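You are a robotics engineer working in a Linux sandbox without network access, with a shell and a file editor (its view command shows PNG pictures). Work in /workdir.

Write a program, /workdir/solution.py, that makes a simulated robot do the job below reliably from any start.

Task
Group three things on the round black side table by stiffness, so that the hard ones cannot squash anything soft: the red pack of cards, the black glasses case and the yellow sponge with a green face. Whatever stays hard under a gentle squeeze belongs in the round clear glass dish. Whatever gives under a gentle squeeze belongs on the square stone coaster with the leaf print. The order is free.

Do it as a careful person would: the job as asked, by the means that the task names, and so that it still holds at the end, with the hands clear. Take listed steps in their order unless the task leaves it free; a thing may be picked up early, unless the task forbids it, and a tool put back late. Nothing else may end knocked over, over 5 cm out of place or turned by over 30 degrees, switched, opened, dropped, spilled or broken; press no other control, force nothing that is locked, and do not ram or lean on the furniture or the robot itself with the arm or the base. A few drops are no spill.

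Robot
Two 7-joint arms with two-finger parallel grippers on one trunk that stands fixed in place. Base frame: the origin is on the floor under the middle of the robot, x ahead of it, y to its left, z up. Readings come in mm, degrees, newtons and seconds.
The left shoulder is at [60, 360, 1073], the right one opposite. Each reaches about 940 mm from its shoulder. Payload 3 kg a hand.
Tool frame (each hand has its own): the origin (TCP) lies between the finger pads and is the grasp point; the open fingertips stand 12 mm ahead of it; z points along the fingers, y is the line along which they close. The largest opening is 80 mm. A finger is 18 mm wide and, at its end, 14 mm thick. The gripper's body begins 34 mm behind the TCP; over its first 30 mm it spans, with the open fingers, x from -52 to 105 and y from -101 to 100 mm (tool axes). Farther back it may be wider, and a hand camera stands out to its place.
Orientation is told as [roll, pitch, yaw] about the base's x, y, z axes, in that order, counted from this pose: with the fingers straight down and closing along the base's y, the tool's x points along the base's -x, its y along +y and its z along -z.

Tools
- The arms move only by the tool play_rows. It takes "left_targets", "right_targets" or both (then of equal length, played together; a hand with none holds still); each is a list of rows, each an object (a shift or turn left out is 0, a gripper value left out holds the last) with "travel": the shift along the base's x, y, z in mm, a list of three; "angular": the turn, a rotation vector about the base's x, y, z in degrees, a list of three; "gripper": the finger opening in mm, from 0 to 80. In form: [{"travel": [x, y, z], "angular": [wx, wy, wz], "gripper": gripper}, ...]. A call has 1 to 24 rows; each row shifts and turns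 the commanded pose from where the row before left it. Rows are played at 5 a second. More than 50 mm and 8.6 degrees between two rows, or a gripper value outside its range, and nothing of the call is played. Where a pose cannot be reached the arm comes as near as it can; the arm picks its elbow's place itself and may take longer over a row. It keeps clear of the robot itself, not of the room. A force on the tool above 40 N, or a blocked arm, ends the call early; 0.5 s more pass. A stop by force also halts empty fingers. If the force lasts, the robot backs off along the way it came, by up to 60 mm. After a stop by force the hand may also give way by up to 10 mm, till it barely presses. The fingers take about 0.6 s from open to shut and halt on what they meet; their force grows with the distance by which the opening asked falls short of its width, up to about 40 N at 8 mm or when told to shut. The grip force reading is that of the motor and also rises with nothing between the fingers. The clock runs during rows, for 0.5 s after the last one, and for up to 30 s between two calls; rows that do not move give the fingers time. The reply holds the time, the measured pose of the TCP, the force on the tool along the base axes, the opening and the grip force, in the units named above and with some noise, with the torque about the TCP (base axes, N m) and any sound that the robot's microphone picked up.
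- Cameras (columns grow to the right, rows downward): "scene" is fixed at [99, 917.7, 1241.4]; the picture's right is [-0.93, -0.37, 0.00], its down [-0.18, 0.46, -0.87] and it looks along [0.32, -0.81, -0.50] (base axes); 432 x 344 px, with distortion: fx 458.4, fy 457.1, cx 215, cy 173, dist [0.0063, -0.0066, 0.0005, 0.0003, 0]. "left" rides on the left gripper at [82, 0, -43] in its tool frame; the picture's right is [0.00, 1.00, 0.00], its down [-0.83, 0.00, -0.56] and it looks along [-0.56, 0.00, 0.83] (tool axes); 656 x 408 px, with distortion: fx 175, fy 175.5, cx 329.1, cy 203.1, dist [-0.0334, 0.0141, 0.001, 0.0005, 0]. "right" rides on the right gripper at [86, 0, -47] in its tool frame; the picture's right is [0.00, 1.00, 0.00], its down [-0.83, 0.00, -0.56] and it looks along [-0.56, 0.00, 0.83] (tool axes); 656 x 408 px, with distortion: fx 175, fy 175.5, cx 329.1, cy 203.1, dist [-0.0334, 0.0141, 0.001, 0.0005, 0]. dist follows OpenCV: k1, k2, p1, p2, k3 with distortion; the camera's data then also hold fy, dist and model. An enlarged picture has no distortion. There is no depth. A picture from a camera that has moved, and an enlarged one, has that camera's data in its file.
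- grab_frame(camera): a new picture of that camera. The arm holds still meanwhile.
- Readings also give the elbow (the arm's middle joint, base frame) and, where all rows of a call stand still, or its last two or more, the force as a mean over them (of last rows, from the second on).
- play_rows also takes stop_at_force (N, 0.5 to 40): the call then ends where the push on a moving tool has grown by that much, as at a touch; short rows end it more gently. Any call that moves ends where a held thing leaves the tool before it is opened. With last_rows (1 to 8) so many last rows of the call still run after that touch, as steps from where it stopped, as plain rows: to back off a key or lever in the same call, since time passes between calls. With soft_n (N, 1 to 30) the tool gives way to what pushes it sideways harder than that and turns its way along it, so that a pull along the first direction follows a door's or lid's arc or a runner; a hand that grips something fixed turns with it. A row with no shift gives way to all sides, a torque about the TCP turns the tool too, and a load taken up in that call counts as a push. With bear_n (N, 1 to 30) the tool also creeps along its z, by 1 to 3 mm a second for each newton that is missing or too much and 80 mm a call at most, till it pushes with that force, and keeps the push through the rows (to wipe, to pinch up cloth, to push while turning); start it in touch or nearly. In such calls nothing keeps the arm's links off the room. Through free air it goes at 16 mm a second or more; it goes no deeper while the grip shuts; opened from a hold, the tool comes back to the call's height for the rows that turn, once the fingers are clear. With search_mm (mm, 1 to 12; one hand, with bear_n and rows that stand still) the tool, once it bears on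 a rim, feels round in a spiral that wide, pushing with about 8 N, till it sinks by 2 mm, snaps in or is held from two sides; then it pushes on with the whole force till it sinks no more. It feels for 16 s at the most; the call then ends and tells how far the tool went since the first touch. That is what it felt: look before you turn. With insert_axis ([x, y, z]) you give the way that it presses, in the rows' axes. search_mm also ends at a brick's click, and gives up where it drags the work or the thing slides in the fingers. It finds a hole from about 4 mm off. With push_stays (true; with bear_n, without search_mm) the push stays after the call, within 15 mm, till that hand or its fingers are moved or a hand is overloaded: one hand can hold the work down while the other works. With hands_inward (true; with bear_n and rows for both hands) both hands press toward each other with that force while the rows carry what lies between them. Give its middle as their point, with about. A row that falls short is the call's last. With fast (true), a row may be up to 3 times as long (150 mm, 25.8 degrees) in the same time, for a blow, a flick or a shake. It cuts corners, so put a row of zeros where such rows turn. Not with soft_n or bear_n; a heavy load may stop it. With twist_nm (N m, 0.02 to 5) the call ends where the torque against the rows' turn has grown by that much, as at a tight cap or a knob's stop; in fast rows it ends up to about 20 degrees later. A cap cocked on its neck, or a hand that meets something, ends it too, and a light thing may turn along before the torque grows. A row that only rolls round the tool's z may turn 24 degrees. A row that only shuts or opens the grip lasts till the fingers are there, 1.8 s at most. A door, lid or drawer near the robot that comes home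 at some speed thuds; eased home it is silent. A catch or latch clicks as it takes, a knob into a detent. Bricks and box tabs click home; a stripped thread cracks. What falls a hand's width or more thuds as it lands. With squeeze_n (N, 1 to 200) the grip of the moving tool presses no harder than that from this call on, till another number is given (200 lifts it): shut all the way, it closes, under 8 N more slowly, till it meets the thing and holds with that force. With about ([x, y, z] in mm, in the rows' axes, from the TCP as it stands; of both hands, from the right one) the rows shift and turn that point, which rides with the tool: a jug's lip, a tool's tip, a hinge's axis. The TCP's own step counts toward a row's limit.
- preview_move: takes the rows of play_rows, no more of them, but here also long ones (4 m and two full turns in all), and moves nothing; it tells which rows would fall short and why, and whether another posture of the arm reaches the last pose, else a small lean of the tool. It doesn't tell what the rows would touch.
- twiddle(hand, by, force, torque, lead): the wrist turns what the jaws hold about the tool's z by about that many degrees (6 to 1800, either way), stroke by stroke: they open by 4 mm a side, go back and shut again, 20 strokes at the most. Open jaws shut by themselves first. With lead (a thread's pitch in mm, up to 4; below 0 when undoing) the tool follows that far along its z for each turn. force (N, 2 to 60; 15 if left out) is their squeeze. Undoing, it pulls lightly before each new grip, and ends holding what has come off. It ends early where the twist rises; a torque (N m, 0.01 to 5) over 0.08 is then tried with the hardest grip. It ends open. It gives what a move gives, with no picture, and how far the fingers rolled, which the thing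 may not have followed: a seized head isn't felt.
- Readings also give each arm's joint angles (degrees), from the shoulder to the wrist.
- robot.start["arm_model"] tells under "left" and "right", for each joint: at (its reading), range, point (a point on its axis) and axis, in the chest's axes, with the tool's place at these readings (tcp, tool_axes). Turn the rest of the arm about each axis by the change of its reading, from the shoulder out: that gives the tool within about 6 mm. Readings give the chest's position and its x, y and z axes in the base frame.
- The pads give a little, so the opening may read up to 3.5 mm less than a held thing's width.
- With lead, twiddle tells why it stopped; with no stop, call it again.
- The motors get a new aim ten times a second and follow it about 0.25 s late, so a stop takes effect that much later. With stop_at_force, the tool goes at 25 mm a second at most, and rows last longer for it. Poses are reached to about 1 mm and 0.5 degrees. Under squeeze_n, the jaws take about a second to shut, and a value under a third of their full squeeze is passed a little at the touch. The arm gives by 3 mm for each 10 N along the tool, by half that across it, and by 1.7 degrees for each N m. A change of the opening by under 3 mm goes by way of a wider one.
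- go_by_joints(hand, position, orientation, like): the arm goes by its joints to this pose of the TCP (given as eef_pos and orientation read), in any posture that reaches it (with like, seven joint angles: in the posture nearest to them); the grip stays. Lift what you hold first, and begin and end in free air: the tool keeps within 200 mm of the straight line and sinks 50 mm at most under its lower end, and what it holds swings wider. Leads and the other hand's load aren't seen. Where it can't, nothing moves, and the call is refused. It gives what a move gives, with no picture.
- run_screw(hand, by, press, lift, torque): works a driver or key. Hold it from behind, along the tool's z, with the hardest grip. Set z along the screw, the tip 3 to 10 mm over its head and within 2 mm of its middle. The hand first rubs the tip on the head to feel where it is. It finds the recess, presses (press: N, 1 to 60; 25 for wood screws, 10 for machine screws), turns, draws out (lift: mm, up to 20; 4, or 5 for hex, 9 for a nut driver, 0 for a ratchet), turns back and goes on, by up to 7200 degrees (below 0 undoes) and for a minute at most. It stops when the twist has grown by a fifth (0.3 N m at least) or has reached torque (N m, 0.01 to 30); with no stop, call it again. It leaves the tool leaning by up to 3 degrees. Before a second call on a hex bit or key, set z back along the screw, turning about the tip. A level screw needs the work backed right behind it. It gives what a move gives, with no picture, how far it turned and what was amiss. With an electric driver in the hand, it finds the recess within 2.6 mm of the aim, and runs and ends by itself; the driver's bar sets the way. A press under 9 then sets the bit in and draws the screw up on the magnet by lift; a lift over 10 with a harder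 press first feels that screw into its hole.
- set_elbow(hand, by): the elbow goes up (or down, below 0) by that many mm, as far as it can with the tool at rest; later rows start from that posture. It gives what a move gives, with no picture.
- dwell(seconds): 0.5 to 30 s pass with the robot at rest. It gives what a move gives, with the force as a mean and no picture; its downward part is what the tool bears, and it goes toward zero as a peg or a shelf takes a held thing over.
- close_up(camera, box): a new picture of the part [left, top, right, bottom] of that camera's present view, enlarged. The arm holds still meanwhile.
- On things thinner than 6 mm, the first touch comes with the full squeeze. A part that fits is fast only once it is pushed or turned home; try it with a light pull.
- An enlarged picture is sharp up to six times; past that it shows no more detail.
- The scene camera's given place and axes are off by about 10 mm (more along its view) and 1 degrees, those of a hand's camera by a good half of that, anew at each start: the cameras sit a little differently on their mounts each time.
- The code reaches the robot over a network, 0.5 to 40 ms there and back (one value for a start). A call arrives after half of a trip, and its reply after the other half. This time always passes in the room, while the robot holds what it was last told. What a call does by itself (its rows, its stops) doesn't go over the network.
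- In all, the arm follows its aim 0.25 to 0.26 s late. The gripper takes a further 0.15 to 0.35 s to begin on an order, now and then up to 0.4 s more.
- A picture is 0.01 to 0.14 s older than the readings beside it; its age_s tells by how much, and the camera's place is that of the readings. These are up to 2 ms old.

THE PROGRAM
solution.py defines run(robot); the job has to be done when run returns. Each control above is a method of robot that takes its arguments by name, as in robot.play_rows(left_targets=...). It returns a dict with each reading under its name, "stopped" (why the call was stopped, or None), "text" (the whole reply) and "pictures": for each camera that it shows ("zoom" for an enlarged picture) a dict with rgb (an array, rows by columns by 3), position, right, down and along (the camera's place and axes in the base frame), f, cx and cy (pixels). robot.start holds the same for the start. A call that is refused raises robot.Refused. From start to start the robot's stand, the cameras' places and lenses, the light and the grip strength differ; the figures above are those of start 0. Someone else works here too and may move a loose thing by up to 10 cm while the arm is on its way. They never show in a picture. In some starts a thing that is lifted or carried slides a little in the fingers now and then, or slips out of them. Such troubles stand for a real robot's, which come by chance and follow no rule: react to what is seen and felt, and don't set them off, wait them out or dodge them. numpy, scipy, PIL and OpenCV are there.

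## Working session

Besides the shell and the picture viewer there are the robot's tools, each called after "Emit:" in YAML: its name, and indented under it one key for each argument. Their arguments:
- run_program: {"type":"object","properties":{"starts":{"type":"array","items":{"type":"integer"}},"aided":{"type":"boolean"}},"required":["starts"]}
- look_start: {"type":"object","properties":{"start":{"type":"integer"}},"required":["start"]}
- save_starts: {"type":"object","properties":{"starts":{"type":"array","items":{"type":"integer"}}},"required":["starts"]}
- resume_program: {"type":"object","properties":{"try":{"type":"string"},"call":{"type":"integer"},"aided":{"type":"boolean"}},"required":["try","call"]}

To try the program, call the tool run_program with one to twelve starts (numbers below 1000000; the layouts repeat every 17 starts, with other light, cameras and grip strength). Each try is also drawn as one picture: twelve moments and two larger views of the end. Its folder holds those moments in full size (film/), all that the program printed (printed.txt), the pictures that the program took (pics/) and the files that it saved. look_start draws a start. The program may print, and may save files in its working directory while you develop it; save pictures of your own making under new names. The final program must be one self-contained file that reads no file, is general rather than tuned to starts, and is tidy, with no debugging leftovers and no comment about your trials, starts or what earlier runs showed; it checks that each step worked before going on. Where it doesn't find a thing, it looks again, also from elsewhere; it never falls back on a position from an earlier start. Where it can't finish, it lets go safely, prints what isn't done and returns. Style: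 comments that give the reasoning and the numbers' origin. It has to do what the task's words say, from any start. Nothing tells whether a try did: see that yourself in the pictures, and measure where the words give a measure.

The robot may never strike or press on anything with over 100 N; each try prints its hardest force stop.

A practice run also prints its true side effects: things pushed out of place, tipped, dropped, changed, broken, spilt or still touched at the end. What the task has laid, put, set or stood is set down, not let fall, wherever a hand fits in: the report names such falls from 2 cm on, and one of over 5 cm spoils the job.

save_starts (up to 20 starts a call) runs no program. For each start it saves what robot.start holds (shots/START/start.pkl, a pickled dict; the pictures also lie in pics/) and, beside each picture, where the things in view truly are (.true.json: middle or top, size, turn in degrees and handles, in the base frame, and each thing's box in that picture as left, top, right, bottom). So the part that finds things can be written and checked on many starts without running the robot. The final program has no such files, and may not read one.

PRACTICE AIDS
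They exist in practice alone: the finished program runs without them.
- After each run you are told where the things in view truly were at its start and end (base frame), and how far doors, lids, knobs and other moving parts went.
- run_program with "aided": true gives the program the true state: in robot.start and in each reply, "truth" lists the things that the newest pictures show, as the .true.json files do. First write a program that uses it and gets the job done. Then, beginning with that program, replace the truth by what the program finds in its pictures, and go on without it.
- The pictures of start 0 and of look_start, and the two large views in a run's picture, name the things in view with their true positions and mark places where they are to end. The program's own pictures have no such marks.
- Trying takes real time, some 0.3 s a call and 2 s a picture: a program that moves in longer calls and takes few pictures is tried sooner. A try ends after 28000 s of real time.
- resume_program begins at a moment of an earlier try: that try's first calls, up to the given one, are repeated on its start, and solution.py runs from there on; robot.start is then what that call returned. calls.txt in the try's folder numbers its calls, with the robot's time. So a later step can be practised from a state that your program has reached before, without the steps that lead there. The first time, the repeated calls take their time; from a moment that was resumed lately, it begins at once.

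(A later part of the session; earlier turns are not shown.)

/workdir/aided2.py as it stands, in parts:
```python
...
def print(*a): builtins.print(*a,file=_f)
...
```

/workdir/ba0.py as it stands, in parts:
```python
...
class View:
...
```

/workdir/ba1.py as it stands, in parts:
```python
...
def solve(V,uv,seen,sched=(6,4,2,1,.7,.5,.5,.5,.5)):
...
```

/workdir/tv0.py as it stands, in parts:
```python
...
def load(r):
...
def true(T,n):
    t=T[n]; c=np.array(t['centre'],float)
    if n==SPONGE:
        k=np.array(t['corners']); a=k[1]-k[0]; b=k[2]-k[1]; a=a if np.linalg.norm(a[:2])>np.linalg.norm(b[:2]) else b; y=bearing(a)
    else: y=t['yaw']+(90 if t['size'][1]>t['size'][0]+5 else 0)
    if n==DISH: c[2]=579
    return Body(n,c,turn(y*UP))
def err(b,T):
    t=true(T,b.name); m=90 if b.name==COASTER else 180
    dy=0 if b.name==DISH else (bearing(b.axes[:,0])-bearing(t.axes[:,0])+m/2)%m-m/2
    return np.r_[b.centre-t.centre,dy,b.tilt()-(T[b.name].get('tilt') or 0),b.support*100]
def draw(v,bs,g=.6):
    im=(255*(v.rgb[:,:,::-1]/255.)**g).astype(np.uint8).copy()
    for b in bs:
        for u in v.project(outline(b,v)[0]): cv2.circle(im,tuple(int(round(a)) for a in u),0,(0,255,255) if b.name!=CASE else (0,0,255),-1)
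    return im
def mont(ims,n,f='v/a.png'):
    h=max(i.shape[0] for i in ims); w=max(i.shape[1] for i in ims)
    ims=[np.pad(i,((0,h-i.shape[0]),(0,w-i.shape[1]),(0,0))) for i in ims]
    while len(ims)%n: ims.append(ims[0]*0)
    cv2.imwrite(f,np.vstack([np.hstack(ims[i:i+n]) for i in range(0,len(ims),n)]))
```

```bash
cd /workdir && cat ba1.py ba2.py && cat getp.py mont.py lst.py
```

```text
from ba0 import *
from scipy.sparse.csgraph import connected_components
from scipy.sparse import coo_matrix
def tri(V,uv,w):
    d=np.stack([v.rays(uv[:,i]) for i,v in enumerate(V)],1); c=np.array([v.p for v in V])
    Q=(np.eye(3)-d[...,None]*d[...,None,:])*w[...,None,None]
    P=np.linalg.solve(Q.sum(1)+1e-9*np.eye(3),(Q@c[...,None]).sum(1))[...,0]
    return P,np.stack([v.proj(P)-uv[:,i] for i,v in enumerate(V)],1)
def tracks(V):
    sift=cv2.SIFT_create(1500,contrastThreshold=0.02,enable_precise_upscale=True); F=[]
    for v in V:
        g=cv2.cvtColor(v.rgb,cv2.COLOR_RGB2GRAY); g=(255*(g/255.)**.6).astype(np.uint8)
        k,d=sift.detectAndCompute(g,None); F.append((np.array([x.pt for x in k]),d))
    off=np.cumsum([0]+[len(f[0]) for f in F]); E=[]
    for i,j in itertools.combinations(range(len(V)),2):
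        m=np.array([(a.queryIdx,a.trainIdx) for a,b in cv2.BFMatcher().knnMatch(F[i][1],F[j][1],k=2) if a.distance<.75*b.distance])
        P,e,t=meet(V[i],F[i][0][m[:,0]],V[j],F[j][0][m[:,1]]); ok=(abs(e)<.04)&(t>100)&(P[:,2]>-300)
        E.append(m[ok]+[off[i],off[j]])
    E=np.vstack(E); n,lab=connected_components(coo_matrix((np.ones(len(E)),E.T),shape=(off[-1],)*2),directed=False)
    uv=np.zeros((n,len(V),2)); w=np.zeros((n,len(V)))
    for i in range(len(V)):
        l=lab[off[i]:off[i+1]]; uv[l,i]=F[i][0]; np.add.at(w[:,i],l,1)
    w=(w==1)*1.; ok=w.sum(1)>=2
    return uv[ok],w[ok]
SIG=np.tile([3,3,5,.5,.5,.5],2)
def solve(V,uv,seen,sched=(6,4,2,1,.7,.5,.5,.5,.5)):
    def res(x,w):
        for v in V: v.set(x[:6] if v.cam=='left' else x[6:])
        return tri(V,uv,w)
    x=np.zeros(12); w=seen.copy()
    for sc in sched:
        P,r=res(x,w); k=seen/(1+(r**2).sum(2)/sc**2)**2
        w=(k+1e-6*seen)*np.stack([(v.K[0,0]/np.linalg.norm(P-v.p,axis=1))**2 for v in V],1)
        P,r=res(x,w); s=np.sqrt(k)[...,None]/.3
        J=np.stack([((res(x+1e-3*e,w)[1]-r)*s).ravel()*1e3 for e in np.eye(12)],1)
        H=J.T@J+np.diag(SIG**-2.); x=x-np.linalg.solve(H,J.T@(r*s).ravel()+x/SIG**2)
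    P,r=res(x,w); e=np.linalg.norm(r,axis=2)
    return x,P,e,np.linalg.inv(H)
if __name__=='__main__':
  np.set_printoptions(linewidth=200,suppress=True)
  for r in sorted(glob.glob('runs/005_*')):
   for tags in (['survey'],['survey','hover130 sponge','after sponge','hover130 glasses case','after glasses case']):
    st,log=pickle.load(open(r+'/log.pkl','rb')); t0=time.time()
    V=[View(o['pictures']['zoom'],k['camera']) for n,t,k,o in log if t in tags]
    uv,seen=tracks(V); x,P,e,C=solve(V,uv,seen); T={t['name']:t for t in st['truth']}
    good=((e<.7)*seen).sum(1)>=np.maximum(2,seen.sum(1)-1); P=P[good]
    s=''
    for n,rad in [('stone coaster',40),('pack of cards',30)]:
        m=np.linalg.norm(P[:,:2]-T[n]['centre'][:2],axis=1)<rad; s+=f' {n} {m.sum()} {np.median(P[m,2]):.1f}'
    print(r[5:],len(uv),good.sum(),np.median(e[seen>0]).round(2),s,'floor',np.median(P[abs(P[:,2])<60,2]).round(1),round(time.time()-t0,1),x.round(1))
   print('    sd',np.sqrt(np.diag(C)).round(2))
   pickle.dump(x,open(r+'/cal.pkl','wb'))
from ba1 import *
def solve2(V,uv,seen,intr,pv,sched=(8,8,6,6,4,3,2,2,1,1,.7,.7,.5,.5,.5,.5)):
    K0=[v.K.copy() for v in V]; n=len(V)
    SIG=np.r_[np.tile([3,3,5,.5,.5,.5],2),np.tile([intr,intr],2),np.tile([pv]*3+[pv*.2]*3,n)]
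    act=np.nonzero(SIG>0)[0]
    def res(x,w):
        for i,v in enumerate(V):
            h=v.cam=='right'; v.set(x[6*h:6*h+6]+x[16+6*i:22+6*i]); v.K=K0[i].copy(); v.K[0,0]*=1+x[12+2*h]/100; v.K[1,1]*=1+x[12+2*h]/100+x[13+2*h]/100
        return tri(V,uv,w)
    x=np.zeros(len(SIG)); w=seen.copy()
    for sc in sched:
        P,r=res(x,w); k=seen/(1+(r**2).sum(2)/sc**2)**2
        w=(k+1e-6*seen)*np.stack([(v.K[0,0]/np.linalg.norm(P-v.p,axis=1))**2 for v in V],1)
        P,r=res(x,w); s=np.sqrt(k)[...,None]/.3
        J=np.stack([((res(x+1e-3*e,w)[1]-r)*s).ravel()*1e3 for e in np.eye(len(x))[act]],1)
        H=J.T@J+np.diag(SIG[act]**-2.); x[act]-=np.linalg.solve(H,J.T@(r*s).ravel()+x[act]/SIG[act]**2)
    P,r=res(x,w); e=np.linalg.norm(r,axis=2)
    for v,k in zip(V,K0): v.K=k
    return x,P,e
if __name__=='__main__':
  np.set_printoptions(linewidth=200,suppress=True)
  for r in sorted(glob.glob('runs/005_*'))[:4]:
    tags=['survey','hover130 sponge','hover130 glasses case','after sponge']
    st,log=pickle.load(open(r+'/log.pkl','rb')); t0=time.time()
    V=[View(o['pictures']['zoom'],k['camera']) for n,t,k,o in log if t in tags]
    uv,seen=tracks(V); T={t['name']:t for t in st['truth']}
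    for intr,pv in [(0,0),(2,0),(0,1),(2,1)]:
        for v in V: v.set(np.zeros(6))
        x,P,e=solve2(V,uv,seen,intr,pv)
        good=((e<.7)*seen).sum(1)>=np.maximum(2,seen.sum(1)-1); P=P[good]
        s=''
        for n,rad in [('stone coaster',40),('pack of cards',30)]:
            m=np.linalg.norm(P[:,:2]-T[n]['centre'][:2],axis=1)<rad; s+=f' {m.sum()} {np.median(P[m,2]):.1f}'
        print(r[5:],intr,pv,len(uv),good.sum(),np.median(e[seen>0]).round(2),s,'floor',np.median(P[abs(P[:,2])<60,2]).round(1),x[:16].round(1))
    print(x[16:].reshape(-1,6).round(2))
import pickle,sys,cv2,numpy as np
# getp.py out ncols gamma run:tagsubstring ...
out,n,g=sys.argv[1],int(sys.argv[2]),float(sys.argv[3]); ims=[]
for a in sys.argv[4:]:
    r,tag=a.split(':'); st,log=pickle.load(open(f'runs/{r}/log.pkl','rb'))
    for name,t,k,o in log:
        if t and any(x in t for x in tag.split('|')):
            for p in o.get('pictures',{}).values():
                im=(255*(p['rgb'][:,:,::-1]/255.)**g).astype(np.uint8); cv2.putText(im,r[4:]+' '+t,(4,16),0,.5,(0,255,255),1); ims.append(im)
h=max(i.shape[0] for i in ims); w=max(i.shape[1] for i in ims)
ims=[np.pad(i,((0,h-i.shape[0]),(0,w-i.shape[1]),(0,0))) for i in ims]
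while len(ims)%n: ims.append(ims[0]*0)
cv2.imwrite(out,np.vstack([np.hstack(ims[i:i+n]) for i in range(0,len(ims),n)]))
import sys,cv2,numpy as np
out=sys.argv[1]; n=int(sys.argv[2]); g=float(sys.argv[3])
ims=[cv2.imread(f) for f in sys.argv[4:]]
h=max(i.shape[0] for i in ims); w=max(i.shape[1] for i in ims)
ims=[np.pad(i,((0,h-i.shape[0]),(0,w-i.shape[1]),(0,0))) for i in ims]
while len(ims)%n: ims.append(ims[0]*0)
m=np.vstack([np.hstack(ims[i:i+n]) for i in range(0,len(ims),n)])
cv2.imwrite(out,(255*(m/255.)**g).astype(np.uint8))
import json,pickle,sys,numpy as np
for s in map(int,sys.argv[1:]):
    d=pickle.load(open(f'shots/{s}/start.pkl','rb'))
    print('==',s,d['left_eef_pos'],d['left_orientation'],d['right_eef_pos'],d['right_orientation'],d['chest position'], d['pictures']['scene']['position'], d['pictures']['right']['f'])
    seen={}
    for c in ['scene','left','right']:
        for t in json.load(open(f'shots/{s}/pics/000_{c}.true.json'))['things']:
            seen.setdefault(t['name'],[t,[]])[1].append(c[0])
    for n in sorted(seen):
        t,c=seen[n]
        print('  ',''.join(c),{k:v for k,v in t.items() if k!='box'})
```

```bash
cd /workdir && export OMP_NUM_THREADS=1 && cat > tc1.py <<'E'
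from tv0 import *
import p1_vision as pv
def chk(P,T):
    s=''
    for n,rad,z in [(COASTER,40,544.5),(CARDS,30,554)]:
        m=level_distance(P,T[n]['centre'])<rad; s+=f' {m.sum()} {np.median(P[m,2])-z:.1f}'
    return s+f' floor {np.median(P[abs(P[:,2])<100,2]):.1f}'
for r in sorted(glob.glob('runs/006_*')):
    st,log=pickle.load(open(r+'/log.pkl','rb')); T={t['name']:t for t in st['truth']}
    S=[View(o['pictures']['zoom'],k['camera']) for n,t,k,o in log if t=='survey']
    t0=time.time(); px,seen=match_features(S); t1=time.time()
    m,P=calibrate(S)
    print(r[9:],len(px),int((seen[:,:4].any(1)&seen[:,4:].any(1)).sum()),len(P),chk(P,T),m['left'],m['right'],round(t1-t0,1),round(time.time()-t1,1))
E
python tc1.py
```

```text
start10 404 288 269  27 1.3 56 1.9 floor 4.0 [-3.5  4.  -4.2  0.3 -0.1 -0.3] [ 0.6 -0.4  5.8 -0.  -0.3  0. ] 0.5 1.2
start11 298 239 13  4 -5.2 3 -93.1 floor nan [ 3.  -7.5 40.8  0.4 -0.1  0.6] [ 2.4 -7.8 44.9 -0.1 -0.6 -1. ] 0.4 1.0
start12 253 178 145  31 -1.0 40 -1.3 floor 20.2 [-0.8 -0.4  2.5 -0.6 -0.5  0.4] [ 4.2  3.1 -5.2 -0.2  0.1  0. ] 0.4 0.9
start13 432 267 225  18 -6.0 48 -6.2 floor -10.1 [ 1.4 -0.8  6.1  0.4  0.   0.4] [ 0.7 -1.4  2.1  0.7  0.5  0.4] 0.4 1.2
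start14 196 113 139  22 0.1 28 0.3 floor 10.0 [-1.7 -3.3  1.6 -0.4 -0.1  0.2] [-1.8  7.8 -5.5  0.  -0.2  0.2] 0.3 0.8
start15 411 225 138  6 -10.4 5 -1.6 floor -34.8 [ 0.7 -0.9 -3.1  0.1 -0.1 -0.1] [-0.6 -1.4  1.4  0.2 -0.4 -0.1] 0.3 1.1
start16 310 231 187  23 -0.5 26 -0.1 floor 1.5 [ 0.1 -4.   2.3 -0.3 -0.2 -0.2] [ 1.4 -5.5 -8.6  0.4 -0.7 -0.4] 0.4 1.0
start17 336 254 212  28 -1.1 35 -0.7 floor 8.1 [-0.2 -5.7  4.  -0.5 -0.3 -0.3] [ -3.1  -3.1 -11.   -0.1  -0.3   0.3] 0.4 1.0
start18 257 222 168  25 -0.1 44 0.0 floor 2.3 [ 1.4  2.2 -2.4 -0.4  0.2 -0.1] [ 3.9 -1.2 -0.   0.4  0.9 -0. ] 0.4 0.9
start19 322 267 210  26 0.2 42 0.9 floor -0.7 [-1.4 -2.5 -4.3  0.2 -0.3  0.3] [-4.1 -0.7 -5.  -0.2  0.3 -0.9] 0.4 1.0
start8 223 146 145  23 0.3 25 -0.2 floor 4.0 [ 8.8  0.6  3.1 -0.4  0.1 -0.6] [-7.6 -0.4 -3.3 -0.1  0.4 -0.4] 0.4 0.9
start9 248 205 166  19 -1.6 39 -1.5 floor 4.8 [ 4.3  4.6 -2.8 -0.2 -0.1  0.4] [ 0.3 -3.7 -1.7  0.3  0.7  0.2] 0.3 0.9
numpy/_core/fromnumeric.py:3860: RuntimeWarning: Mean of empty slice.
  return _methods._mean(a, axis=axis, dtype=dtype,
numpy/_core/_methods.py:144: RuntimeWarning: invalid value encountered in scalar divide
  ret = ret.dtype.type(ret / rcount)
```

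```bash
cd /workdir && export OMP_NUM_THREADS=1 && cat > tc2.py <<'E'
from tv0 import *
def calib(views,pixels,seen,verbose=False,sane=True,sched=(8, 8, 6, 6, 4, 3, 2, 2, 1, 1, 0.7, 0.7, 0.5, 0.5, 0.5)):
    spread = np.concatenate([np.tile([4, 4, 8, 0.6, 0.6, 0.6], 2), np.tile([0.8, 0.8, 0.8, 0.15, 0.15, 0.15], len(views))])
    def misses_for(unknowns, weights):
        parts = unknowns.reshape(-1, 6)
        for view, own in zip(views, parts[2:]):
            view.correct(parts[int(view.camera == "right")] + own)
        return triangulate(views, pixels, weights)
    unknowns, weights = np.zeros(len(spread)), seen
    for tolerance in sched:
        points, misses = misses_for(unknowns, weights)
        trust = seen / (1 + (misses ** 2).sum(2) / tolerance ** 2) ** 2
        depth=np.stack([(points-v.position)@v.axes[:,2] for v in views],1)
        pixels_per_mm = np.array([v.lens[0,0] for v in views])/np.maximum(depth,80)
        weights = (trust + 1e-6 * seen) * pixels_per_mm ** 2
        points, misses = misses_for(unknowns, weights)
        if sane:
            depth=np.stack([(points-v.position)@v.axes[:,2] for v in views],1)
            trust = np.minimum(trust,seen / (1 + (misses ** 2).sum(2) / tolerance ** 2) ** 2)*((depth>80)|(seen==0)).all(1)[:,None]
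        scale = np.sqrt(trust)[..., None] / max(0.3,tolerance/3 if sane>1 else 0)
        error = (misses * scale).ravel()
        slopes = np.stack([((misses_for(unknowns + 1e-3 * step, weights)[1] * scale).ravel() - error) / 1e-3 for step in np.eye(len(unknowns))], 1)
        unknowns = unknowns - np.linalg.solve(slopes.T @ slopes + np.diag(spread ** -2.0), slopes.T @ error + unknowns / spread ** 2)
        if verbose: print(tolerance,unknowns[:12],abs(unknowns[12:].reshape(-1,6)).max(0),trust.sum().round(),abs(slopes).max().round(),abs(error).max().round())
    points, misses = misses_for(unknowns, weights)
    agreeing = ((np.linalg.norm(misses, axis=2) < 0.7) * seen).sum(1)
    return unknowns, points[agreeing >= np.maximum(2, seen.sum(1) - 1)]
def chk(P,T):
    s=''
    for n,rad,z in [(COASTER,40,544.5),(CARDS,30,554)]:
        m=level_distance(P,T[n]['centre'])<rad; s+=f' {m.sum()} {np.median(P[m,2])-z:.1f}'
    return s
if __name__=='__main__':
  for r in sorted(glob.glob('runs/006_*')):
    st,log=pickle.load(open(r+'/log.pkl','rb')); T={t['name']:t for t in st['truth']}
    S=[View(o['pictures']['zoom'],k['camera']) for n,t,k,o in log if t=='survey']
    px,seen=match_features(S); s=r[9:]
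    if r.endswith('11'): calib(S,px,seen,True,0)
    for sane in (1,2):
        x,P=calib(S,px,seen,False,sane); s+=f' | {len(P)}'+chk(P,T)
    print(s,x[:12])
E
python tc2.py 2>&1 | grep -v Warn
```

```text
start10 | 266 25 1.3 57 1.8 | 266 25 1.1 56 1.5 [-3.5  4.  -4.3  0.3 -0.1 -0.2  0.4  0.2  5.9  0.1 -0.2  0.1]
8 [-1.1  1.3  0.4 -0.1  0.7 -1.5 -5.4  3.3  6.2  0.1  1.  -2.2] [4.  3.7 2.7 0.8 0.5 0.3] 512.0 29.0 16.0
8 [-1.   1.4 -2.3 -0.3  0.8 -1.8 -4.5  2.   4.9 -0.4  1.  -2.7] [3.3 2.2 2.8 0.7 0.4 0.4] 678.0 221.0 15.0
6 [  1.1  -9.1  37.4  -0.2   0.6   0.    0.4 -16.9  42.3  -0.4   0.6  -2.5] [ 9.5 12.3 17.9  1.4  1.9  2. ] 700.0 218582477.0 2436553.0
6 [  0.9 -11.2  37.5  -0.1   0.8  -1.7   0.1 -16.1  43.6  -0.3   0.6  -2.5] [ 9.9  7.6 10.8  1.1  0.7  0.5] 604.0 10743.0 11.0
4 [ -0.   -1.2  23.1  -1.7  -1.4   5.7   4.4 -13.5  26.3  -3.4  -1.3   6. ] [30.9 26.1 29.1  7.7  6.4  3.4] 635.0 190331224.0 1036801.0
3 [  0.2  -8.6  22.9  -0.6  -0.2   1.5   0.  -12.2  27.5  -0.7  -0.8   0.6] [9.  8.  5.9 0.7 1.2 0.3] 408.0 352.0 7.0
2 [-2.7 -6.5  4.5 -0.2 -0.4  2.9 -5.6 -3.   7.5 -0.9 -1.4  2.1] [ 9.6  9.3 10.   1.3  0.9  0.5] 354.0 2607531.0 427924.0
2 [-4.7 -4.8  2.3 -0.6  0.1  0.6 -4.8 -4.5  6.9 -1.2  0.  -0.2] [7.7 7.5 6.1 0.7 1.1 0.1] 490.0 7186631.0 282297.0
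1 [ -4.   -9.8  29.   -0.8   0.9  -1.1  -2.3 -13.6  32.1  -1.5   0.6  -2. ] [4.4 6.1 8.4 0.7 1.1 0.7] 437.0 197165.0 45470.0
1 [ -2.8 -11.   31.1  -0.4   0.6  -0.3  -2.4 -13.4  35.   -0.8   0.1  -1. ] [4.4 6.4 6.7 0.6 0.3 0.3] 452.0 96661.0 1788.0
0.7 [ -5.6  -8.7  24.5  -1.    1.7  -5.1  -1.6 -11.3  27.8  -2.1   1.7  -6.4] [ 6.8  7.5 13.3  1.7  1.7  1.6] 415.0 322578.0 6602.0
0.7 [ -3.9 -11.3  31.3  -0.5   1.1  -1.1  -2.5 -14.3  35.4  -1.    0.6  -2.2] [3.6 5.6 6.3 0.8 0.4 0.5] 311.0 57809.0 145.0
0.5 [ -4.1 -11.8  31.6  -0.5   1.   -0.5  -2.7 -14.7  35.3  -1.    0.4  -1.7] [3.3 5.6 6.  0.9 0.5 0.6] 314.0 54594.0 715.0
0.5 [ -4.7 -11.9  31.6  -0.6   1.1  -0.3  -2.6 -15.   35.   -1.    0.4  -1.6] [2.7 5.3 6.  0.9 0.5 0.6] 363.0 24685.0 19.0
0.5 [ -5.1 -11.8  31.1  -0.6   1.1  -0.2  -2.5 -15.1  34.4  -1.1   0.3  -1.5] [2.4 4.8 5.8 0.9 0.5 0.6] 373.0 110426.0 42.0
start11 | 215 28 -0.7 46 -0.3 | 213 28 -0.7 47 -0.2 [-1.3  0.5 -2.4 -0.3  0.4  0.3 -1.9  1.8  6.6 -0.2 -0.3 -0.5]
start12 | 161 32 -0.0 35 -0.1 | 164 33 -0.1 35 -0.0 [-2.7  3.6  2.7  0.  -0.1  0.4  4.7  4.4 -5.2  0.1  0.1 -0.2]
start13 | 279 26 -0.6 57 -0.5 | 279 27 -0.5 57 -0.5 [ 1.7  1.4 -1.2  0.2  0.   0.2  5.  -1.6 -7.5 -0.3  0.1  0.2]
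start14 | 144 26 0.0 30 0.1 | 144 27 0.2 29 0.1 [-1.7 -3.2  1.3 -0.4 -0.1  0.2 -1.8  7.6 -5.9 -0.  -0.2  0.1]
start15 | 284 22 -1.4 43 -0.8 | 289 22 -1.3 43 -0.7 [ 0.3 -1.8  1.4  0.  -0.1  0.1 -2.9 -2.6  2.5  0.6  0.   0.4]
start16 | 195 23 -0.7 28 -0.2 | 194 23 -0.6 28 -0.1 [ 0.1 -4.   2.4 -0.3 -0.2 -0.2  1.4 -5.5 -8.5  0.4 -0.7 -0.4]
start17 | 207 28 -1.2 35 -0.7 | 207 28 -1.2 35 -0.7 [ -0.2  -5.7   4.   -0.5  -0.3  -0.3  -3.   -3.  -11.   -0.1  -0.3   0.2]
start18 | 169 28 -0.1 44 -0.0 | 172 28 -0.0 45 -0.2 [ 1.   2.  -2.8 -0.4  0.3 -0.1  4.1 -0.5 -0.3  0.5  0.8 -0. ]
start19 | 216 25 -0.5 40 0.4 | 216 25 -0.5 40 0.4 [-1.1 -3.4 -4.4  0.1 -0.4  0.1 -4.6 -0.3 -4.8 -0.1  0.4 -1. ]
start8 | 146 22 0.2 25 -0.3 | 145 22 0.1 25 -0.3 [ 8.5  0.6  3.6 -0.3  0.1 -0.5 -7.6 -0.5 -3.3 -0.1  0.4 -0.3]
start9 | 172 21 -1.8 40 -1.5 | 173 21 -1.8 40 -1.5 [ 4.3  4.5 -2.7 -0.2 -0.1  0.3  0.5 -3.7 -1.5  0.3  0.7  0.1]
```

```bash
cd /workdir && export OMP_NUM_THREADS=1 && python - <<'E'
s=open('p1_vision.py').read()
a=s.index("    unknowns, weights = np.zeros(len(spread)), seen\n")
b=s.index("    points, misses = misses_for(unknowns, weights)\n    agreeing")
new='''    def trust_in(points, misses, tolerance):
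        """A spot counts less the farther it misses, and not at all right before a lens."""
        depths = np.stack([(points - view.position) @ view.axes[:, 2] for view in views], 1)
        sound = ((depths > 80) | (seen == 0)).all(1, keepdims=True)
        return seen * sound / (1 + (misses ** 2).sum(2) / tolerance ** 2) ** 2, depths

    unknowns, weights = np.zeros(len(spread)), seen
    focal_lengths = np.array([view.lens[0, 0] for view in views])
    # The miss that still counts shrinks step by step, which sheds the false matches.
    for tolerance in (8, 8, 6, 6, 4, 3, 2, 2, 1, 1, 0.7, 0.7, 0.5, 0.5, 0.5):
        trust, depths = trust_in(*misses_for(unknowns, weights), tolerance)
        weights = (trust + 1e-6 * seen) * (focal_lengths / np.maximum(depths, 80)) ** 2
        points, misses = misses_for(unknowns, weights)
        trust = np.minimum(trust, trust_in(points, misses, tolerance)[0])
        scale = np.sqrt(trust)[..., None] / max(0.3, tolerance / 3)  # 0.3 pixels is the grain
        error = (misses * scale).ravel()
        slopes = np.stack([((misses_for(unknowns + 1e-3 * step, weights)[1] * scale).ravel()
                            - error) / 1e-3 for step in np.eye(len(unknowns))], 1)
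        unknowns = unknowns - np.linalg.solve(slopes.T @ slopes + np.diag(spread ** -2.0),
                                              slopes.T @ error + unknowns / spread ** 2)
'''
open('p1_vision.py','w').write(s[:a]+new+s[b:])
E
rm -f runs/*/cal2.pkl; python tc1.py 2>&1 | cut -c1-110
cat > tv2.py <<'E'
from tv0 import *
ims=[]
for r in ['runs/006_start8','runs/006_start11','runs/006_start15']:
    st,S,P,out=load(r); T0={t['name']:t for t in st['truth']}
    L=[(S[4],T0),(S[5],T0)]+[(v,T) for t,v,T in out if t in('after sponge','hover48 sponge')]
    for v,T in L[:5]:
        b=true(T,SPONGE); c=v.project(b.centre); ppm=v.lens[0,0]/np.linalg.norm(b.centre-v.position); R=int(70*ppm)
        im=(255*(v.rgb[:,:,::-1]/255.)**.7).astype(np.uint8)
        k=260/(2*R); M=np.array([[k,0,130-k*c[0]],[0,k,130-k*c[1]]])
        im=cv2.warpAffine(im,M,(260,260),flags=cv2.INTER_CUBIC); m=cv2.warpAffine(v.masks[SPONGE],M,(260,260))
        cv2.drawContours(im,cv2.findContours((m>.5).astype(np.uint8),cv2.RETR_LIST,cv2.CHAIN_APPROX_NONE)[0],-1,(255,0,255),1)
        for u in v.project(outline(b,v)[0]): cv2.circle(im,tuple(int(round(a)) for a in M@np.r_[u,1]),1,(0,0,255),-1)
        ims.append(im)
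print(T0[SPONGE]); print(T[SPONGE])
mont(ims,5)
E
python tv2.py
```

```text
start10 404 288 267  25 1.1 55 1.6 floor 8.8 [-3.5  4.  -4.2  0.3 -0.1 -0.2] [ 0.3  0.1  5.8  0.1 -0.2  0.1] 0
start11 298 239 213  28 -0.7 47 -0.2 floor 8.5 [-1.3  0.5 -2.4 -0.3  0.4  0.3] [-1.9  1.8  6.6 -0.2 -0.3 -0.5]
start12 253 178 164  33 -0.1 35 -0.0 floor 2.4 [-2.7  3.6  2.7  0.  -0.1  0.4] [ 4.7  4.4 -5.2  0.1  0.1 -0.2]
start13 432 267 279  27 -0.5 57 -0.5 floor -3.7 [ 1.7  1.4 -1.2  0.2  0.   0.2] [ 5.  -1.6 -7.5 -0.3  0.1  0.2
start14 196 113 144  27 0.2 29 0.1 floor 11.4 [-1.7 -3.2  1.3 -0.4 -0.1  0.2] [-1.8  7.6 -5.9 -0.  -0.2  0.1] 
start15 411 225 288  22 -1.3 43 -0.7 floor 3.6 [ 0.3 -1.8  1.4  0.  -0.1  0.1] [-2.9 -2.6  2.5  0.6  0.   0.4]
start16 310 231 194  23 -0.6 28 -0.1 floor 0.1 [ 0.1 -4.   2.4 -0.3 -0.2 -0.2] [ 1.4 -5.5 -8.5  0.4 -0.7 -0.4]
start17 336 254 207  28 -1.2 35 -0.7 floor 8.1 [-0.2 -5.7  4.  -0.5 -0.3 -0.3] [ -3.   -3.  -11.   -0.1  -0.3 
start18 257 222 172  28 -0.0 45 -0.2 floor 4.4 [ 1.   2.  -2.8 -0.4  0.3 -0.1] [ 4.1 -0.5 -0.3  0.5  0.8 -0. ]
start19 322 267 216  25 -0.5 40 0.4 floor -4.4 [-1.1 -3.4 -4.4  0.1 -0.4  0.1] [-4.6 -0.3 -4.8 -0.1  0.4 -1. ]
start8 223 146 145  22 0.1 25 -0.3 floor 3.2 [ 8.5  0.5  3.6 -0.3  0.1 -0.5] [-7.6 -0.5 -3.3 -0.1  0.4 -0.3] 0
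start9 248 205 172  21 -1.8 40 -1.5 floor 4.4 [ 4.3  4.5 -2.7 -0.2 -0.1  0.3] [ 0.5 -3.7 -1.5  0.3  0.7  0.1] 
{'name': 'sponge', 'centre': [544.0, 94.0, 557.0], 'corners': [[533.0, 41.0, 544.0], [596.0, 104.0, 544.0], [554.0, 147.0, 544.0], [491.0, 83.0, 570.0]], 'top_z': 573.0}
{'name': 'sponge', 'centre': [533.0, -76.0, 561.0], 'corners': [[585.0, -92.0, 574.0], [567.0, -34.0, 562.0], [482.0, -60.0, 574.0], [499.0, -117.0, 548.0]], 'top_z': 576.0}
```

View /workdir/v/a.png

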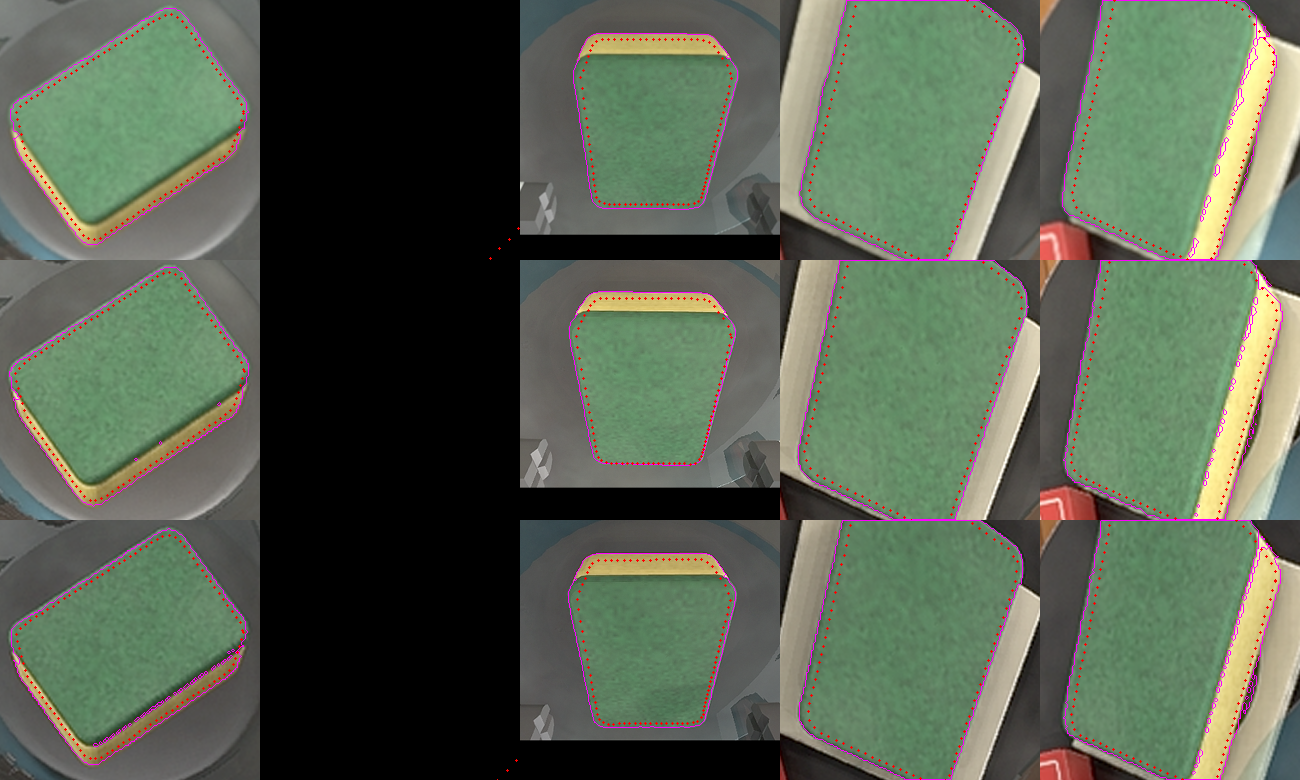

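```bash
cd /workdir && export OMP_NUM_THREADS=1 && cat > tv3.py <<'E'
from tv0 import *
import p1_vision as pv
from scipy.optimize import minimize
D={SPONGE:[],CARDS:[]}
for r in sorted(glob.glob('runs/006_*')):
    st,S,P,out=load(r); T0={t['name']:t for t in st['truth']}
    for n in D:
        b=true(T0,n)
        for v in S:
            m=colour_marks(n,v,b.centre)
            if m is not None: D[n].append((b,m))
for n in D:
    def cost(x):
        pv.SIZE[n]=tuple(x[:3]); pv.ROUNDING[n]=(abs(x[3]),abs(x[3]),abs(x[4])); pv.SHAPE[n]=rounded_box(n)
        return np.mean(np.concatenate([np.log(1+(outside_by(replace(b,centre=b.centre+x[5]*UP),m[0],m[1])[0]/1.5)**2) for b,m in D[n]]))
    x0=np.r_[SIZE[n],ROUNDING[n][1:],0.]
    r=minimize(cost,x0,method='Powell',options=dict(xtol=.05,ftol=1e-3)); print(n,cost(x0),r.fun,r.x)
E
python tv3.py
```

```text
sponge 1.0981704348110797 0.24947496063714572 [94.7 64.4 29.9  7.8  1.7  0.4]
pack of cards 0.3580730828976554 0.31829305057855417 [93.3 66.9 17.9  2.7  0.2  0.1]
```

```bash
cd /workdir && export OMP_NUM_THREADS=1 && cat > tv4.py <<'E'
from tv0 import *
ims=[]
for r in ['runs/006_start8','runs/006_start13']:
    st,S,P,out=load(r); T0={t['name']:t for t in st['truth']}
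    L=[(S[i],T0) for i in (0,1,2,4,6,7)]+[(v,T) for t,v,T in out if t in('hover110 glasses case','hover48 glasses case')]
    for v,T in L[:8]:
        b=true(T,CASE)
        # look straight at it
        z=normalised(b.centre-v.position); y=normalised(np.cross(z,b.axes[:,0])); x=np.cross(y,z); d=np.linalg.norm(b.centre-v.position)
        gx,gy=np.meshgrid(np.arange(-160,160)/1.6,np.arange(-110,110)/1.6)
        px=v.project(b.centre+gx[...,None]*x+gy[...,None]*y)
        im=(255*(cv2.remap(v.rgb,px.astype(np.float32),None,cv2.INTER_CUBIC)[:,:,::-1]/255.)**.5).astype(np.uint8)
        for p in outline(b,v,8)[0]:
            q=p-v.position; q=q*d/(q@z); cv2.circle(im,(int(round(160+1.6*q@x)),int(round(110+1.6*q@y))),0,(0,0,255),-1)
        ims.append(im)
print(T0[CASE])
mont(ims,4,'v/b.png')
E
python tv4.py
```

```text
{'name': 'glasses case', 'centre': [682.0, 67.0, 555.0], 'size': [159.0, 64.0, 40.0], 'yaw': -105.0, 'tilt': 1, 'foot_top_z': [534.0, 576.0]}
```

View /workdir/v/b.png

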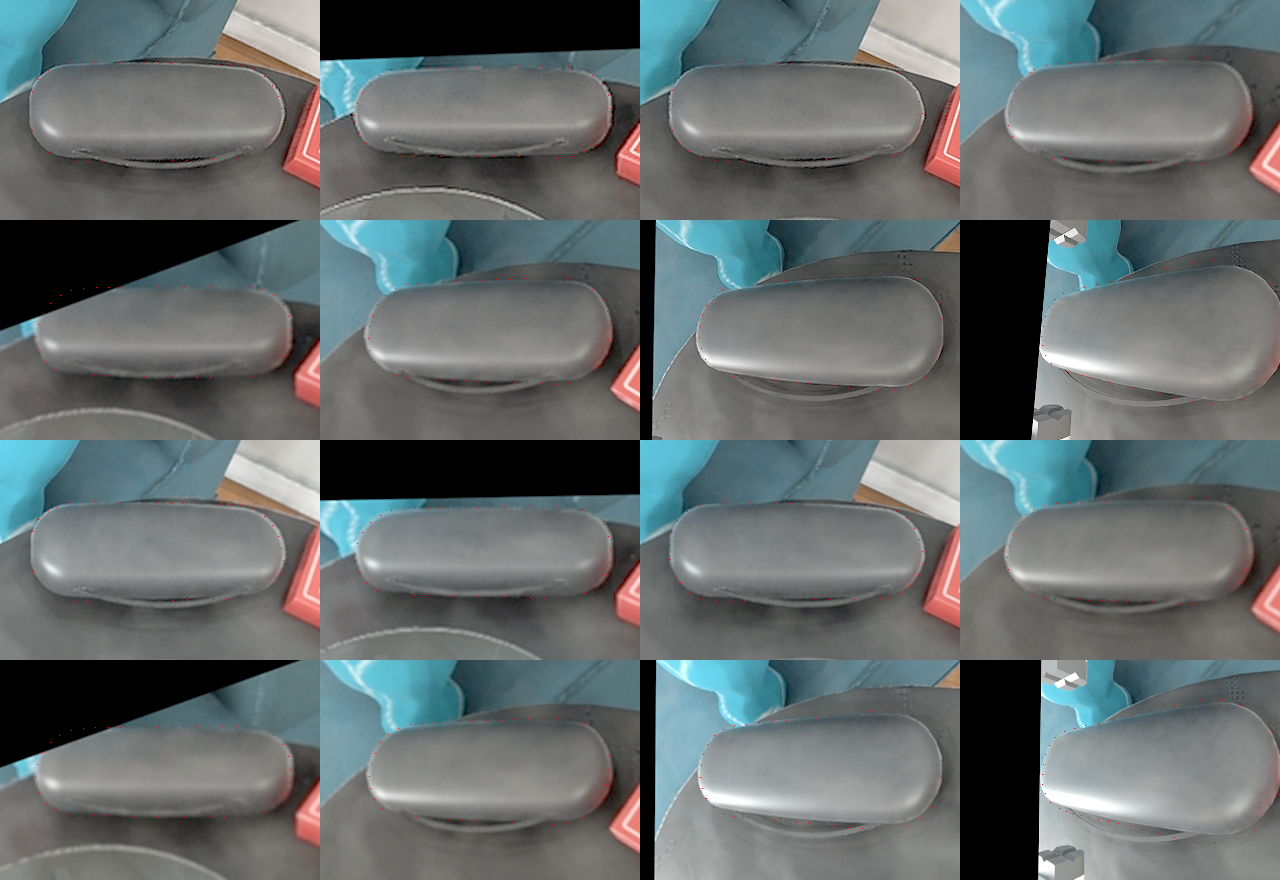

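```bash
cd /workdir && export OMP_NUM_THREADS=1 && sed -i 's/SIZE = {CARDS: (92, 66, 19), SPONGE: (90, 60, 31),/SIZE = {CARDS: (93, 66.5, 18.5), SPONGE: (95, 64, 30),/; s/ROUNDING = {CARDS: (0.5, 0.5, 0.5), SPONGE: (6, 6, 2),/ROUNDING = {CARDS: (2, 2, 0.5), SPONGE: (8, 8, 2),/' p1_vision.py && cat > tv5.py <<'E'
from tv0 import *
import p1_vision as pv
from scipy.optimize import minimize
D=[]
for r in sorted(glob.glob('runs/006_*')):
    st,S,P,out=load(r); T0={t['name']:t for t in st['truth']}
    L=[(S[i],T0) for i in (0,1,2,4,7)]+[(v,T) for t,v,T in out if t in('hover110 glasses case','hover48 glasses case')][:2]
    D+=[(v,true(T,CASE)) for v,T in L]
xs=np.arange(-42,43,3.)
def ridge(v,b,x,side=-1,w=2.5):
    a,bb,c,d=x
    P=b.centre+np.c_[xs,side*(a-bb*(xs/40)**2),c+d*(xs/40)**2]@b.axes.T
    n=normalised(np.cross(np.gradient(P,axis=0),P-v.position))
    px=v.project(P[:,None]+np.array([-w,0,w])[:,None]*n[:,None]); t=v.sample(v.tones,px).mean(2)
    r=np.minimum(t[:,1]-t[:,0],t[:,1]-t[:,2])
    return (np.tanh(r/.05)*v.shows(px).all(1)).mean()
print(D[0][1].axes)
best=[]
for a in range(34,46,1):
  for c in range(-14,8,2):
    for bb in (6,9,12):
        best.append((np.mean([ridge(v,b,(a,bb,c,0)) for v,b in D[::3]]),a,bb,c))
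best.sort(reverse=True); print(best[:3])
x0=np.r_[best[0][1:],0.]
r=minimize(lambda x:-np.mean([ridge(v,b,x) for v,b in D]),x0,method='Powell',options=dict(xtol=.05,ftol=1e-3)); print(r.x,r.fun)
print(np.array([ridge(v,b,r.x) for v,b in D]).reshape(-1,7).mean(0)*100)
print(np.array([ridge(v,b,r.x,1) for v,b in D]).reshape(-1,7).mean(0)*100)
def cost(x):
    pv.SIZE[CASE]=tuple(x[:3]); pv.ROUNDING[CASE]=tuple(x[3:6]); pv.SHAPE[CASE]=rounded_box(CASE)
    s=[]
    for v,b in D[::2]:
        b=replace(b,centre=b.centre+b.axes@[0,x[6],x[7]])
        m=edge_marks(b,v,3); s.append(m[2]*np.exp(-.5*(outside_by(b,v,m[1])[0]/1.2)**2))
    return -np.concatenate(s).mean()
x0=np.r_[SIZE[CASE],ROUNDING[CASE],0,0.]
r=minimize(cost,x0,method='Nelder-Mead',options=dict(maxfev=250,initial_simplex=np.vstack([x0,x0+2*np.eye(8)]))); print(cost(x0),r.fun,r.x)
E
python tv5.py
```

```text
[[-0.3  1.   0. ]
 [-1.  -0.3  0. ]
 [ 0.   0.   1. ]]
[(np.float32(0.7391895), 40, 6, 6), (np.float32(0.5271577), 40, 6, 4), (np.float32(0.43515804), 41, 9, 6)]
[40.1  6.4  5.7 -0.6] -0.70426816
[96.8 81.3 95.9 86.1 84.  46.6  2.4]
[-39.8 -16.4 -33.7 -63.3 -54.2 -27.6 -45.8]
-0.6813624538109693 -0.7647768808259995 [161.   62.1  40.1  30.9  27.1  18.7   0.4  -0.7]
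```

```bash
cd /workdir && export OMP_NUM_THREADS=1 && python - <<'E'
s=open('p1_vision.py').read()
s=s.replace("CASE: (159, 64, 40)","CASE: (161, 62, 40)").replace("CASE: (30, 28, 18)","CASE: (31, 27, 18.5)")
open('p1_vision.py','w').write(s)
E
cat > tv6.py <<'E'
from tv0 import *
E={}; ims=[]
rng=np.random.default_rng(0)
for r in sorted(glob.glob('runs/006_*')):
    st,S,P,out=load(r)
    for t,v,T in out:
        k,n=t.split(' ',1)
        if k in('hover110','hover48'): tg=n
        elif k in ('over','lifted'): tg=COASTER if n==SPONGE else DISH
        else: continue
        if T[tg].get('tilt',0)>5: continue
        g=true(T,tg); 
        if tg==COASTER: g.centre[2]=539.8
        g=replace(g,centre=g.centre+rng.normal(size=3)*[2,2,1],axes=turn(rng.normal()*2*UP)@g.axes)
        sp=[10,10,.01,.01,.01,10]
        b=fit_colour([g],[v],sp) if tg in(CARDS,SPONGE) else fit_edges(g,[v],sp)
        e=err(b,T); e[:3]=(b.centre-true(T,tg).centre)@true(T,tg).axes
        E.setdefault(t,[]).append(e)
        if r.endswith('12') and k!='hover110': ims.append(cv2.resize(draw(v,[b]),None,fx=.66,fy=.66,interpolation=cv2.INTER_AREA))
for k,e in E.items(): print(k,len(e),'mean',np.mean(e,0)[[0,1,3,5]],'sd',np.std(e,0)[[0,1,3,5]],'max',np.abs(e).max(0)[[0,1,3]],'minsup',np.min(e,0)[-1].round())
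mont(ims,3)
E
python tv6.py
```

```text
hover110 sponge 12 mean [ 0.1 -0.2 -0.1 90.7] sd [ 0.7  0.5  0.3 10. ] max [1.9 0.9 0.6] minsup 63.0
hover48 sponge 12 mean [-0.2 -0.1  0.  88. ] sd [0.9 0.5 0.4 8.4] max [1.9 0.9 0.6] minsup 73.0
lifted sponge 12 mean [-0.6  2.4 -0.5 36.4] sd [ 1.4  1.1  0.7 10.5] max [3.9 3.9 2.9] minsup 9.0
over sponge 12 mean [-1.3 -0.3 -0.3 38.5] sd [ 0.6  0.9  0.8 12.2] max [2.  1.9 2.6] minsup 0.0
hover110 pack of cards 14 mean [ 0.6 -1.1 -0.1 93.1] sd [0.8 0.5 0.2 2.5] max [1.8 1.8 0.5] minsup 86.0
hover48 pack of cards 14 mean [ 0.8 -0.8  0.  92.8] sd [0.7 0.5 0.2 3.7] max [2.6 1.7 0.4] minsup 81.0
lifted pack of cards 14 mean [ 3.1 -0.6  0.  39.3] sd [4.6 2.6 0.  7.3] max [9.1 5.3 0. ] minsup 25.0
over pack of cards 12 mean [ 0.7 -1.1  0.  56.1] sd [0.5 1.7 0.  8.6] max [1.5 5.3 0. ] minsup 40.0
hover110 glasses case 13 mean [-0.8 -0.4  0.6 86.7] sd [0.5 0.9 1.2 5.6] max [1.8 2.1 3.2] minsup 69.0
hover48 glasses case 13 mean [-0.9 -0.1  0.6 86.6] sd [0.4 0.7 0.5 7. ] max [1.4 1.3 1.5] minsup 70.0
lifted glasses case 13 mean [-0.1  3.   0.  41.9] sd [1.8 2.1 0.  2.7] max [4.8 6.6 0. ] minsup 38.0
over glasses case 12 mean [-0.8 -0.1  0.  62.7] sd [0.7 0.9 0.  5.9] max [2.3 1.2 0. ] minsup 53.0
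```

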